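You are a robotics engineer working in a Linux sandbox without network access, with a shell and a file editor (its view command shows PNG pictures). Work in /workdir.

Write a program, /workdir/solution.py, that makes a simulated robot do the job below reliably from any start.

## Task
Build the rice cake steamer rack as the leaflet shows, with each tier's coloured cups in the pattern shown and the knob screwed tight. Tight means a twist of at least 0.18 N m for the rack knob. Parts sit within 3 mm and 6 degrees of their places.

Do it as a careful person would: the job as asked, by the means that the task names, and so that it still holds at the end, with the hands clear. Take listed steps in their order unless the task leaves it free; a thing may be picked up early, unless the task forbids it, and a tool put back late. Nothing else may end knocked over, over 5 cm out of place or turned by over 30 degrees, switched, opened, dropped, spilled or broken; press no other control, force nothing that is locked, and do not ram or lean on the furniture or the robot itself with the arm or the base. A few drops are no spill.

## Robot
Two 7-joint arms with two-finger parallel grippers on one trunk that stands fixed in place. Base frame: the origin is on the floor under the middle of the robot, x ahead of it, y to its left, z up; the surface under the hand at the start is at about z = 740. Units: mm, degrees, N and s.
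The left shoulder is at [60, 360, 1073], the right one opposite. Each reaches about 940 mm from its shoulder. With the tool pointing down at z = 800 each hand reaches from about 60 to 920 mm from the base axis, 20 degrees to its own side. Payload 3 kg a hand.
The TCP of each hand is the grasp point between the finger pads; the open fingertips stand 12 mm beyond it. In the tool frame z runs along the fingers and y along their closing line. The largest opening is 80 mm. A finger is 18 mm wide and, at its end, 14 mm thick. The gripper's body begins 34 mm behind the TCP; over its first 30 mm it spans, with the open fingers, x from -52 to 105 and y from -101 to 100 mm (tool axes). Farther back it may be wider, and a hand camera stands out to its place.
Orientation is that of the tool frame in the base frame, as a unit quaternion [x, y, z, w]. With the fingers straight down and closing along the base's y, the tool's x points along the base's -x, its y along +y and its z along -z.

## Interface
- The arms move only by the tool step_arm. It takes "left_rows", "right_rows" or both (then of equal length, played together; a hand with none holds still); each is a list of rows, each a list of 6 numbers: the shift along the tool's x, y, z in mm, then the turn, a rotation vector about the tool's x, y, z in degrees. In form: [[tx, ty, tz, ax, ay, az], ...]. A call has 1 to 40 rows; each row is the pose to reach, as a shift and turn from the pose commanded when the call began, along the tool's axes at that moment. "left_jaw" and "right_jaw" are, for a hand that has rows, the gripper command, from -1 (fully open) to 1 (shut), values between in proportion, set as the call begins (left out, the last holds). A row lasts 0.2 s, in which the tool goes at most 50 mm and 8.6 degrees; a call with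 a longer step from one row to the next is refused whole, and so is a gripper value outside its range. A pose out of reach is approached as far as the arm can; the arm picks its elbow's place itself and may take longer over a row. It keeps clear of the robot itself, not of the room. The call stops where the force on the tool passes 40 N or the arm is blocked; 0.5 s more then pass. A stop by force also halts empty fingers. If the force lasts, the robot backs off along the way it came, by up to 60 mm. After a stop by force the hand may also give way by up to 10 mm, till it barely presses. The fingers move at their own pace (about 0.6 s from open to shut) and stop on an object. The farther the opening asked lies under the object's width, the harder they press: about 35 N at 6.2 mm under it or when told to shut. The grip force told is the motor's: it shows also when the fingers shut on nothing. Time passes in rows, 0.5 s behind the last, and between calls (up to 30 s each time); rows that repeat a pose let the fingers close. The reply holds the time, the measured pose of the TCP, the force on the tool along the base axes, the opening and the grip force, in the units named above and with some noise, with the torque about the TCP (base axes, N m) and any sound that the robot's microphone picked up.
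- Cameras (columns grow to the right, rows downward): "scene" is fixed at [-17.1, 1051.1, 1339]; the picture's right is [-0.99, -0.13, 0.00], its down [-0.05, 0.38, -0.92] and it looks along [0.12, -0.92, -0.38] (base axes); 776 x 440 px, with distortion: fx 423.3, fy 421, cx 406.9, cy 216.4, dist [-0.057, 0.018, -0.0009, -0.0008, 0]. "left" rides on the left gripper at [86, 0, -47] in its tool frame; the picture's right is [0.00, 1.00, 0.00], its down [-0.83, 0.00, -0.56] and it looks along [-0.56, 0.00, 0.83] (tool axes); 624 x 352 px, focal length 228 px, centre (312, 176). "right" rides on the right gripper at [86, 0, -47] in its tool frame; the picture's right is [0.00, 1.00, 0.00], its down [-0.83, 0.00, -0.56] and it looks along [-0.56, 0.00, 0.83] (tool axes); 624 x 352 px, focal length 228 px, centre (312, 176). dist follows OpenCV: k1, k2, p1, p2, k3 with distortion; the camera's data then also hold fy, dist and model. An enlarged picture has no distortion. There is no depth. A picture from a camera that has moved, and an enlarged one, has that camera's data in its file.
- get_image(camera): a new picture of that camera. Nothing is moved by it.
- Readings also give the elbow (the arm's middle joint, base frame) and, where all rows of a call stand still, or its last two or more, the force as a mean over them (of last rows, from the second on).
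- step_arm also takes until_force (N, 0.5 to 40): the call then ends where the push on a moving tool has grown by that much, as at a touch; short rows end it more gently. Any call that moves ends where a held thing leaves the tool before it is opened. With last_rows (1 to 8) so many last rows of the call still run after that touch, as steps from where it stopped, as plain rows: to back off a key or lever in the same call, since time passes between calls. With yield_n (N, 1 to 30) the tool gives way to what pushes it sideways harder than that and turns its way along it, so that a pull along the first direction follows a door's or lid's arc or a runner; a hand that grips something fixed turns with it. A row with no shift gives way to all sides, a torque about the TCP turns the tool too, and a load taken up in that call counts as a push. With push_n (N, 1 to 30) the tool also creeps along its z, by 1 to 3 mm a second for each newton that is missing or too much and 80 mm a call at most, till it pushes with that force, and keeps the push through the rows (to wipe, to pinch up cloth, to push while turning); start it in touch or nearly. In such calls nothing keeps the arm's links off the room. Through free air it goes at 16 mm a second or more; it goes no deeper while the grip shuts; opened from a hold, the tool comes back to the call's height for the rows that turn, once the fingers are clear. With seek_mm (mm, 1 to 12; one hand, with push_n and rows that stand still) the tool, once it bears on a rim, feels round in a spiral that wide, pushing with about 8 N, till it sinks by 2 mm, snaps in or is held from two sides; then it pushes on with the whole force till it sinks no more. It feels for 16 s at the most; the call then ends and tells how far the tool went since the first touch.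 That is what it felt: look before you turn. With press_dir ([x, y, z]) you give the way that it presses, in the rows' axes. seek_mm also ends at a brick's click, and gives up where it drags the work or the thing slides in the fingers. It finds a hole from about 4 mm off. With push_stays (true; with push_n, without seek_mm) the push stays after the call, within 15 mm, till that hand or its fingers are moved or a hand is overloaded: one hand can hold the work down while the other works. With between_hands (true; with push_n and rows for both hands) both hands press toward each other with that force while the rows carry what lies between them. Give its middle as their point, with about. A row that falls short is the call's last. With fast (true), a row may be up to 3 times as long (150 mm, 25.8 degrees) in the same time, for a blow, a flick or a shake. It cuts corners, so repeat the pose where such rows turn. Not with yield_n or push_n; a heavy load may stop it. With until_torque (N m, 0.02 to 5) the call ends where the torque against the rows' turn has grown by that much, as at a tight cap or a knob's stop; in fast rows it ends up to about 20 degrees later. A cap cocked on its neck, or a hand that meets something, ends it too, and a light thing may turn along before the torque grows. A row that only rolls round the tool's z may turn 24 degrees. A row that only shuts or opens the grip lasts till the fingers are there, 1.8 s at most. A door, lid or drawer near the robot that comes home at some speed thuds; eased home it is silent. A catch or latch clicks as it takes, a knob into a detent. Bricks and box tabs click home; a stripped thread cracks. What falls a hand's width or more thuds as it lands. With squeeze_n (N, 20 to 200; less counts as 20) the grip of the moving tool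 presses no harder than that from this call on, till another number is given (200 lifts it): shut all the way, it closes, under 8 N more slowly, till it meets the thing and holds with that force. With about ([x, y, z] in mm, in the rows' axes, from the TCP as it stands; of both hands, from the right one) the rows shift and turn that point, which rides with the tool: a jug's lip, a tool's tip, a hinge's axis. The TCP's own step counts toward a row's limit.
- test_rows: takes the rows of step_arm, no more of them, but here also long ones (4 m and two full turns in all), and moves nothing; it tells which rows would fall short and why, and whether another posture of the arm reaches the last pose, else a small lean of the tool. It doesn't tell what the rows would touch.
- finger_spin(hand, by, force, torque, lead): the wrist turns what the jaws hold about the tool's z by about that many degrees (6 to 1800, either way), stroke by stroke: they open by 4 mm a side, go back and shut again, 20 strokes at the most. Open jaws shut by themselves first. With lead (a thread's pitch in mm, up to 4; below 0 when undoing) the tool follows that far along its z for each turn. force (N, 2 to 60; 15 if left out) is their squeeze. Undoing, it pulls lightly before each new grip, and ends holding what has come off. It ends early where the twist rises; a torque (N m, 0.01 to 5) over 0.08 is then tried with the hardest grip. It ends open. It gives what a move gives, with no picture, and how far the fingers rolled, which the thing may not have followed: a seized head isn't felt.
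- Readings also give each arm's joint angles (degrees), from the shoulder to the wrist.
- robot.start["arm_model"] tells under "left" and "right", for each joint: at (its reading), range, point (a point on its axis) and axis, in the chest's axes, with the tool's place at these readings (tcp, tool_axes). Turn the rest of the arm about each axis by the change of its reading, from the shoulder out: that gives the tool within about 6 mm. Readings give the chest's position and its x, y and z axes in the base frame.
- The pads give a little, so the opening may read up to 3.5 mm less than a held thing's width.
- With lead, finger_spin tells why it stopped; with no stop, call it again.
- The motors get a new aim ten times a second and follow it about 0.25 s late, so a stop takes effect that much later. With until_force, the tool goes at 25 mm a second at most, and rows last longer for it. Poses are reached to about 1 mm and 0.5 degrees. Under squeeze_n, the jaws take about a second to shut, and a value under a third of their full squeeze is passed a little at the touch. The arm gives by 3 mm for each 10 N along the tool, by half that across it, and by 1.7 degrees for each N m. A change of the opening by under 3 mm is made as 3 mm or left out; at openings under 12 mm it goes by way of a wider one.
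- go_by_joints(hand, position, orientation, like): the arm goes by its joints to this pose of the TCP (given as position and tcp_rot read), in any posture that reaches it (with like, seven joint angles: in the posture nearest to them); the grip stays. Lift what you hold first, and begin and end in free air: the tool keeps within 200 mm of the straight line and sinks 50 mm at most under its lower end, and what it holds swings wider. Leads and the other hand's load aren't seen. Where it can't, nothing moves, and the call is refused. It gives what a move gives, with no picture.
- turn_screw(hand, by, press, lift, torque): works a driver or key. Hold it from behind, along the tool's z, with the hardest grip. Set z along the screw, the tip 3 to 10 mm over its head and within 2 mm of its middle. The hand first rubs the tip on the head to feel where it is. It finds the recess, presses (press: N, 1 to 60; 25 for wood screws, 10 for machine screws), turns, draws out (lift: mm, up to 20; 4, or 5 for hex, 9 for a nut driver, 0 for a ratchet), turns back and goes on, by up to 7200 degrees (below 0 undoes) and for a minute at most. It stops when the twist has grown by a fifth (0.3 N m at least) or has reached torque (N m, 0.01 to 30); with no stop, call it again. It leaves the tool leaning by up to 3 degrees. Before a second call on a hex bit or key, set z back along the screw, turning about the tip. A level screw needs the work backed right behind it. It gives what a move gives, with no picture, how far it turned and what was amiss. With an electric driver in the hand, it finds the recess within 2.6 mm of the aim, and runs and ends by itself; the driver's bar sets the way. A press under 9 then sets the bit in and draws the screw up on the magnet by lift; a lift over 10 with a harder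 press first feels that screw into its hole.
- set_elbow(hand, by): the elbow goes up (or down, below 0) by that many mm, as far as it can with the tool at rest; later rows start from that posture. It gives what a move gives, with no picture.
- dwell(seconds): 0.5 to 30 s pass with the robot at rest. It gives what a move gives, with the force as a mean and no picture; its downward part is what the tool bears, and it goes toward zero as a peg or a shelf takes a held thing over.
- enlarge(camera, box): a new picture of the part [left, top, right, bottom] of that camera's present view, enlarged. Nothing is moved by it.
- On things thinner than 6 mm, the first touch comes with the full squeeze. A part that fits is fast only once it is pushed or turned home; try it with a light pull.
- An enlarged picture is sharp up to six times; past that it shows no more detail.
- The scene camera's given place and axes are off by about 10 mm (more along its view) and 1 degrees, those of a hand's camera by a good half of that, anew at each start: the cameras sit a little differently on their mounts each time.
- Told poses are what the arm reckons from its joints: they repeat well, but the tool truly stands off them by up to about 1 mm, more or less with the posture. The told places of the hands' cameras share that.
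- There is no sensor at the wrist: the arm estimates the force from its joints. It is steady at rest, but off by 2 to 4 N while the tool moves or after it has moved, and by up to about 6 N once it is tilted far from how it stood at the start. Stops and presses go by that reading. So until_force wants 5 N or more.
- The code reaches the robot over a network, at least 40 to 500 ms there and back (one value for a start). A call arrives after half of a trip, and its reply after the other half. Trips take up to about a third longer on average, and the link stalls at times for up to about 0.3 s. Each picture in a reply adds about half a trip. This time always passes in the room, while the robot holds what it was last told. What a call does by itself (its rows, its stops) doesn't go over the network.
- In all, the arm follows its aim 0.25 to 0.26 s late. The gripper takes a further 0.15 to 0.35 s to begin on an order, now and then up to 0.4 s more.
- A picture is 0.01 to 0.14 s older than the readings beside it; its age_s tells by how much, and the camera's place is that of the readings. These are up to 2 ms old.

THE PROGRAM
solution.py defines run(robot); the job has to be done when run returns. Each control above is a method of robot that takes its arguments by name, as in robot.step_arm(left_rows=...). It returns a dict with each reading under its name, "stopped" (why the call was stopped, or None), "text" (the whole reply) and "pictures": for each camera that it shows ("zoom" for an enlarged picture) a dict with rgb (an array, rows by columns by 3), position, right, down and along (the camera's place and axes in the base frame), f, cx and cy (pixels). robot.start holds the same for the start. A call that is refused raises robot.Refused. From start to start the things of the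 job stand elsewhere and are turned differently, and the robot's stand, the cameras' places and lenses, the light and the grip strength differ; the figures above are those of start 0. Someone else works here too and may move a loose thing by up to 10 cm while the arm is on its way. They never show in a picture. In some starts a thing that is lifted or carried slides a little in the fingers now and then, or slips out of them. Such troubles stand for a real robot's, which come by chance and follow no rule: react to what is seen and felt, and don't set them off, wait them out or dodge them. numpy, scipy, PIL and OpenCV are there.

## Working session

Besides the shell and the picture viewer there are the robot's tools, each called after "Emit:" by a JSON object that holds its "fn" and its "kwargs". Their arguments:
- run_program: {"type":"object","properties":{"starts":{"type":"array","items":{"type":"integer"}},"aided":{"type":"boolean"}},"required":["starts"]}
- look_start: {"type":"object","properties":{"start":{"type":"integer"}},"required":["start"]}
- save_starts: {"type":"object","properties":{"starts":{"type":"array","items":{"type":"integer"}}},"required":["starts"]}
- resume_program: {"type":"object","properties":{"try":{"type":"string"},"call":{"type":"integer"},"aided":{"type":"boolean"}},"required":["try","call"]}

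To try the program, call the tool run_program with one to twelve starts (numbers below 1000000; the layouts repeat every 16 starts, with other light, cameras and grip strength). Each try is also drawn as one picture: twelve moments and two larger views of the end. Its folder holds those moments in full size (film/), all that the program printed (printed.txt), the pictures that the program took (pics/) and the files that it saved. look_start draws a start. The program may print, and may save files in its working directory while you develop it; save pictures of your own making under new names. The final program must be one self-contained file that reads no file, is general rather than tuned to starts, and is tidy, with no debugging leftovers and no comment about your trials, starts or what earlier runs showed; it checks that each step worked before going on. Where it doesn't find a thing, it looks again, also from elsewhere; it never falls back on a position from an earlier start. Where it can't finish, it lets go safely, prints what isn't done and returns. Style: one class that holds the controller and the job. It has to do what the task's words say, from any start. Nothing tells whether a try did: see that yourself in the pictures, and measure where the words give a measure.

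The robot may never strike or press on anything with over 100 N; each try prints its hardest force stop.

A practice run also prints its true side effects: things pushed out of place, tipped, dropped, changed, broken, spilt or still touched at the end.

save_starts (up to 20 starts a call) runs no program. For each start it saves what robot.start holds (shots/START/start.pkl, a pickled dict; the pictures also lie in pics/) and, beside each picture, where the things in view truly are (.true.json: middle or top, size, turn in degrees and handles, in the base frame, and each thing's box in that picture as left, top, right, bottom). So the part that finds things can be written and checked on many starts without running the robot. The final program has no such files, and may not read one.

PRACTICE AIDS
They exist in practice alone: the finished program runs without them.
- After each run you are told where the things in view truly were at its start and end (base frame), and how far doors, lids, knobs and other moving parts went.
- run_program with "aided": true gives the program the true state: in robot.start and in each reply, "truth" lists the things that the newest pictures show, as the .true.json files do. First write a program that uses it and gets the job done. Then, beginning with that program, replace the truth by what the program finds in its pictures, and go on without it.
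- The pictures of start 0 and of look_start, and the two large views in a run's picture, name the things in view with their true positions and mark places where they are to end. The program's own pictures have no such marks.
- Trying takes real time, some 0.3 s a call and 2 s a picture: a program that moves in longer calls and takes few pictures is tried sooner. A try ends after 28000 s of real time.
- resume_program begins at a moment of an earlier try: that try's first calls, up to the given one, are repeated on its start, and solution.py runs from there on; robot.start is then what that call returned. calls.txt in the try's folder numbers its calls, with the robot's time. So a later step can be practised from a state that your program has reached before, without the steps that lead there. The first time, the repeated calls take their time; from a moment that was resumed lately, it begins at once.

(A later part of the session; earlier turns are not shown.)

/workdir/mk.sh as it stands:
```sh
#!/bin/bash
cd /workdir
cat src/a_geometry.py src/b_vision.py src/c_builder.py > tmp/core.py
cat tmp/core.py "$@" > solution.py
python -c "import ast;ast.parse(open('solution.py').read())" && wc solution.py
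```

Emit:
{"fn": "resume_program", "kwargs": {"try": "035_start3352", "call": 467, "aided": true}}

```text
start 3352: the program ran to its end; ended at 830 s after 84 calls; force stops 0; side effects: none; picture: runs/036_start3352/film.png
truly, at the start (base frame, mm): steamer rack base middle [616.0, 49.0, 800.0], turned -86.0 degrees; pink cake cup middle [454.0, 329.0, 762.0], turned 99.0 degrees; green cake cup middle [506.0, 409.0, 762.0], turned -41.0 degrees; pink cake cup middle [675.0, 413.0, 762.0], turned -90.0 degrees; green cake cup middle [834.0, 363.0, 754.0], turned 35.0 degrees; pink cake cup middle [391.0, 232.0, 762.0], turned 12.0 degrees; green cake cup middle [689.0, 256.0, 762.0], turned 115.0 degrees; yellow cake cup middle [495.0, 231.0, 762.0], turned -108.0 degrees; yellow cake cup middle [844.0, 454.0, 754.0], turned 7.0 degrees; purple cake cup middle [700.0, 520.0, 754.0], turned -100.0 degrees; yellow cake cup middle [596.0, 210.0, 762.0], turned 72.0 degrees; yellow cake cup middle [373.0, 332.0, 758.0], turned 139.0 degrees; purple cake cup middle [592.0, 413.0, 762.0], turned -90.0 degrees; spacer tube middle [396.0, 143.0, 766.0], turned -119.0 degrees; steamer rack tier middle [590.0, -165.0, 767.0], turned 0.0 degrees; rack knob middle [427.0, -173.0, 763.0], turned 96.0 degrees
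truly, at the end (base frame, mm): steamer rack base middle [617.0, 49.0, 800.0], turned -90.0 degrees; pink cake cup middle [562.0, 81.0, 770.0], turned 119.0 degrees; green cake cup middle [674.0, 17.0, 770.0], turned -102.0 degrees; pink cake cup middle [673.0, 82.0, 770.0], turned -162.0 degrees; green cake cup middle [618.0, 114.0, 770.0], turned 45.0 degrees; pink cake cup middle [618.0, -16.0, 770.0], turned -38.0 degrees; green cake cup middle [561.0, 17.0, 770.0], turned 165.0 degrees; yellow cake cup middle [672.0, 16.0, 826.0], turned -129.0 degrees; yellow cake cup middle [619.0, 111.0, 826.0], turned -46.0 degrees; purple cake cup middle [561.0, 19.0, 826.0], turned -133.0 degrees; yellow cake cup middle [617.0, -16.0, 826.0], turned 50.0 degrees; yellow cake cup middle [565.0, 83.0, 826.0], turned -4.0 degrees; purple cake cup middle [674.0, 79.0, 826.0], turned -142.0 degrees; spacer tube middle [618.0, 49.0, 782.0], turned -116.0 degrees; steamer rack tier middle [618.0, 49.0, 827.0], turned 28.0 degrees; rack knob middle [617.0, 49.0, 861.0], turned 86.0 degrees
start    gap 48.4 grip 0 Fz 0.4 z 875.3 yaw 45.6 Mz -0.07 | knob 98.0 base -88.0 rel -174.0
shut     gap 34.3 grip 21 Fz 1.2 z 875.3 yaw 45.6 Mz 0.00 | knob 98.0 base -88.0 rel -174.0
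press    gap 34.3 grip 21 Fz 10.9 z 875.3 yaw 45.6 Mz 0.01 | knob 98.0 base -88.0 rel -174.0
nudge 1  gap 34.3 grip 21 Fz 9.4 z 875.2 yaw 43.4 Mz 0.22 | knob 96.0 base -88.0 rel -176.0
nudge 2  gap 34.6 grip 21 Fz 8.9 z 875.1 yaw 40.3 Mz 0.22 | knob 93.0 base -88.0 rel -179.0
nudge 3  gap 34.6 grip 20 Fz 8.7 z 874.8 yaw 37.4 Mz 0.04 | knob 93.0 base -88.0 rel -179.0
nudge 4  gap 34.6 grip 21 Fz 9.4 z 874.6 yaw 34.4 Mz 0.20 | knob 92.0 base -88.0 rel -180.0
nudge 5  gap 34.3 grip 21 Fz 8.2 z 874.3 yaw 31.3 Mz 0.29 | knob 92.0 base -88.0 rel -180.0
nudge 6  gap 34.3 grip 21 Fz 9.7 z 873.7 yaw 28.4 Mz 0.20 | knob 92.0 base -88.0 rel -180.0
nudge 7  gap 34.6 grip 22 Fz 8.7 z 873.4 yaw 25.7 Mz 0.22 | knob 91.0 base -88.0 rel 179.0
nudge 8  gap 34.6 grip 21 Fz 9.1 z 873.2 yaw 22.8 Mz 0.44 | knob 90.0 base -88.0 rel 178.0
nudge 9  gap 34.6 grip 21 Fz 9.7 z 873.2 yaw 19.6 Mz 0.36 | knob 89.0 base -88.0 rel 177.0
nudge 10 gap 34.6 grip 21 Fz 9.4 z 872.9 yaw 16.3 Mz 0.42 | knob 89.0 base -88.0 rel 177.0
nudge 11 gap 34.6 grip 21 Fz 9.5 z 872.6 yaw 13.4 Mz 0.22 | knob 89.0 base -88.0 rel 177.0
nudge 12 gap 34.6 grip 21 Fz 9.3 z 872.3 yaw 10.3 Mz 0.46 | knob 89.0 base -88.0 rel 177.0
nudge 13 gap 34.6 grip 21 Fz 9.5 z 872.2 yaw 7.3 Mz 0.57 | knob 88.0 base -88.0 rel 176.0
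nudge 14 gap 34.6 grip 21 Fz 6.4 z 871.9 yaw 4.2 Mz 0.42 | knob 88.0 base -89.0 rel 177.0
nudge 15 gap 34.6 grip 21 Fz 7.6 z 871.6 yaw 1.5 Mz 0.26 | knob 87.0 base -89.0 rel 176.0
nudge 16 gap 34.3 grip 21 Fz 8.6 z 871.2 yaw -1.5 Mz 0.23 | knob 86.0 base -89.0 rel 175.0
open     gap 48.4 grip 0 Fz 0.8 z 870.8 yaw -1.9 Mz -0.02 | knob 86.0 base -90.0 rel 176.0
idle 0.003 sd 0.072
```

```bash
cd /workdir && ./mk.sh && cmp solution.py final_033.py && cmp solution.py runs/035_start3327/solution.py && echo "same as the tried file"; grep -c '^class ' solution.py; grep -n 'open(\|truth\|import ' solution.py | head -20; ls runs/035_start3327/pics | head -30; head -40 runs/035_start3327/calls.txt | tr '\n' ';'; for s in runs/033_start* runs/035_start*; do echo "$s: $(tr '\n' '|' < $s/printed.txt)"; done
```

```text
 1510  9567 76147 solution.py
same as the tried file
1
6:from itertools import combinations
7:from types import SimpleNamespace as Record
9:import cv2
10:import numpy as np
11:from scipy import ndimage
12:from scipy.optimize import least_squares
13:from scipy.spatial import cKDTree
14:from scipy.spatial.transform import Rotation
949:    def open(self, gap):
1371:        self.open(KINDS[seat.kind].release)
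1422:        self.open(release)
1429:            self.open(self.reading('finger_gap') + 10)
1458:            self.open(KINDS['tier'].release)
1490:            self.open(KINDS['knob'].release)
000_left.json
000_left.png
000_right.json
000_right.png
000_scene.json
000_scene.png
004_left.json
004_left.png
006_left.json
006_left.png
008_left.json
008_left.png
011_left.json
011_left.png
014_right.json
014_right.png
017_right.json
017_right.png
019_right.json
019_right.png
022_right.json
022_right.png
024_zoom.json
024_zoom.png
027_zoom.json
027_zoom.png
029_zoom.json
029_zoom.png
032_zoom.json
032_zoom.png
1 4.3 s step_arm;2 5.8 s step_arm;3 5.8 s get_image;4 8.1 s step_arm;5 8.2 s get_image;6 10.4 s step_arm;7 10.5 s get_image;8 12.6 s step_arm;9 12.7 s get_image;10 15.9 s step_arm;11 17.5 s step_arm;12 17.6 s get_image;13 19.8 s step_arm;14 19.9 s get_image;15 22.2 s step_arm;16 22.2 s get_image;17 24.3 s step_arm;18 24.4 s get_image;19 28.8 s step_arm;20 28.9 s enlarge;21 31.9 s step_arm;22 32.0 s enlarge;23 35.1 s step_arm;24 35.2 s enlarge;25 38.3 s step_arm;26 38.4 s enlarge;27 40.9 s step_arm;28 41.0 s enlarge;29 44.0 s step_arm;30 44.1 s enlarge;31 47.2 s step_arm;32 47.3 s enlarge;33 50.5 s step_arm;34 50.6 s enlarge;35 53.0 s step_arm;36 53.1 s get_image;37 55.1 s step_arm;38 55.2 s get_image;39 57.6 s step_arm;40 57.8 s get_image;runs/033_start3004: Setback: the cup did not go home|Setback: the cup cannot be put in place as it is held|Setback: the cup cannot be put in place as it is held|Setback: the cup did not go home|Setback: the cup did not go home|The knob takes 0.21 N m.|The knob takes 0.23 N m.|The rack is built.|
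runs/033_start3021: Setback: a cup is not in its place|The knob takes 0.32 N m.|The rack is built.|
runs/033_start3038: The knob takes 0.44 N m.|The rack is built.|
runs/033_start3055: Setback: no purple cup is in sight and in reach|The knob takes 0.49 N m.|The rack is built.|
runs/033_start3072: The knob takes 0.27 N m.|The rack is built.|
runs/033_start3089: Setback: the tier slipped out of the fingers|The knob takes 0.38 N m.|The rack is built.|
runs/033_start3106: The knob takes 0.44 N m.|The rack is built.|
runs/033_start3123: The knob takes 0.32 N m.|The rack is built.|
runs/033_start3140: Setback: the cup did not go home|Setback: the cup cannot be put in place as it is held|The knob takes 0.45 N m.|The rack is built.|
runs/033_start3157: The knob takes 0.38 N m.|The rack is built.|
runs/033_start3174: The knob takes 0.25 N m.|The rack is built.|
runs/033_start3191: Setback: no purple cup is in sight and in reach|Setback: the cup cannot be put in place as it is held|The knob takes 0.41 N m.|The rack is built.|
runs/035_start3208: The knob takes 0.47 N m.|The rack is built.|
runs/035_start3225: Setback: the cup did not go home|The knob takes 0.45 N m.|The rack is built.|
runs/035_start3242: Setback: the fingers did not close on the cup|The knob takes 0.42 N m.|The rack is built.|
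runs/035_start3259: Setback: the fingers did not close on the cup|The knob takes 0.48 N m.|The rack is built.|
runs/035_start3276: Setback: the spacer slipped out of the fingers|The knob takes 0.37 N m.|The rack is built.|
runs/035_start3293: The knob takes 0.37 N m.|The rack is built.|
runs/035_start3310: The knob takes 0.42 N m.|The rack is built.|
runs/035_start3327: Setback: the base is not in sight|The knob takes 0.47 N m.|The rack is built.|
runs/035_start3352: The knob takes 0.23 N m.|The rack is built.|
runs/035_start3369: The knob takes 0.37 N m.|The rack is built.|
runs/035_start3386: The knob takes 0.32 N m.|The rack is built.|
runs/035_start3403: Setback: no green cup is in sight and in reach|The knob takes 0.45 N m.|The rack is built.|
```

View /workdir/runs/035_start3327/film.png

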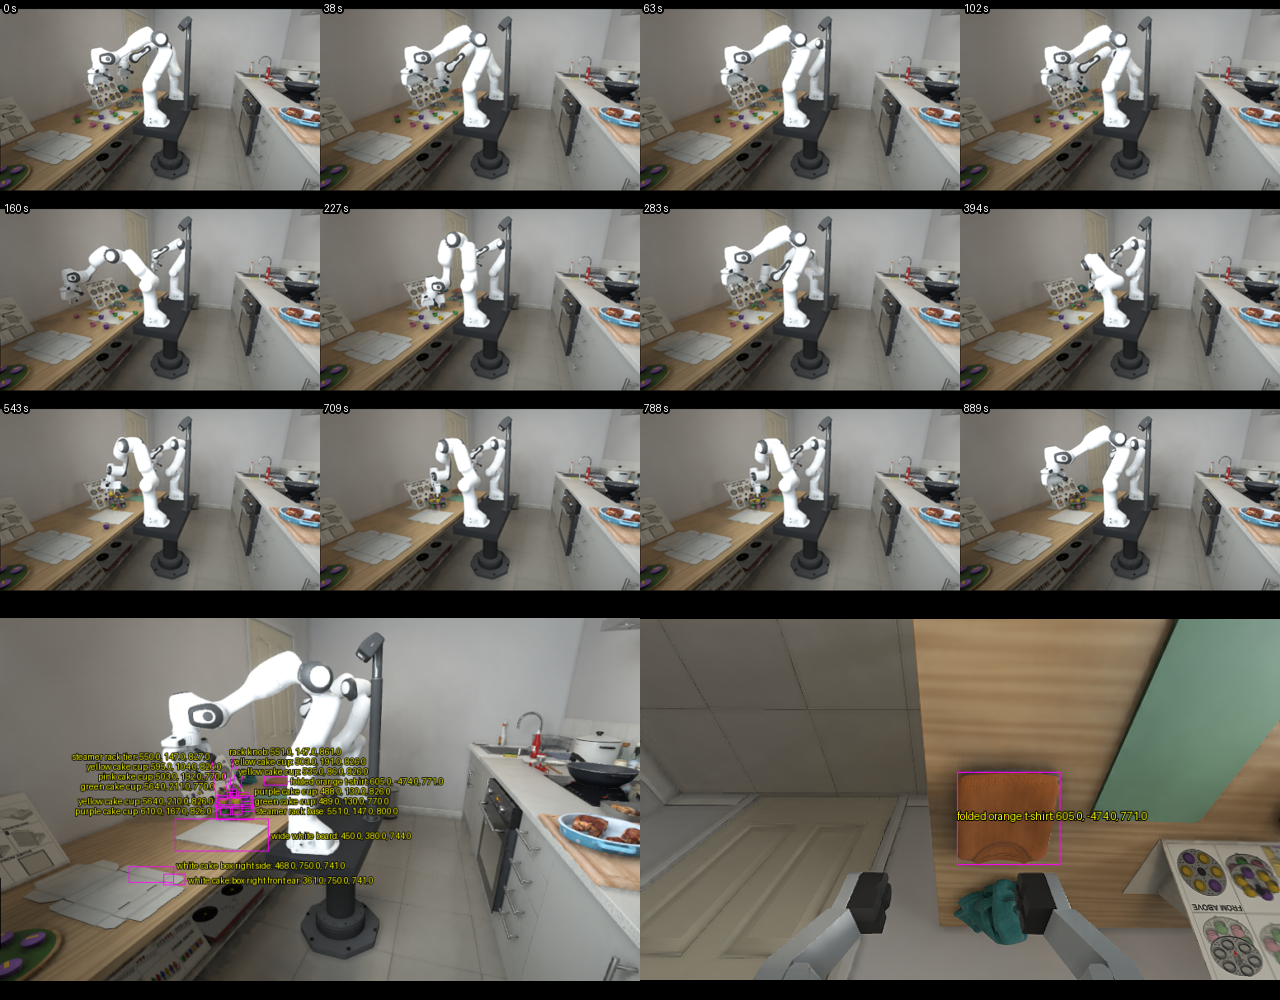

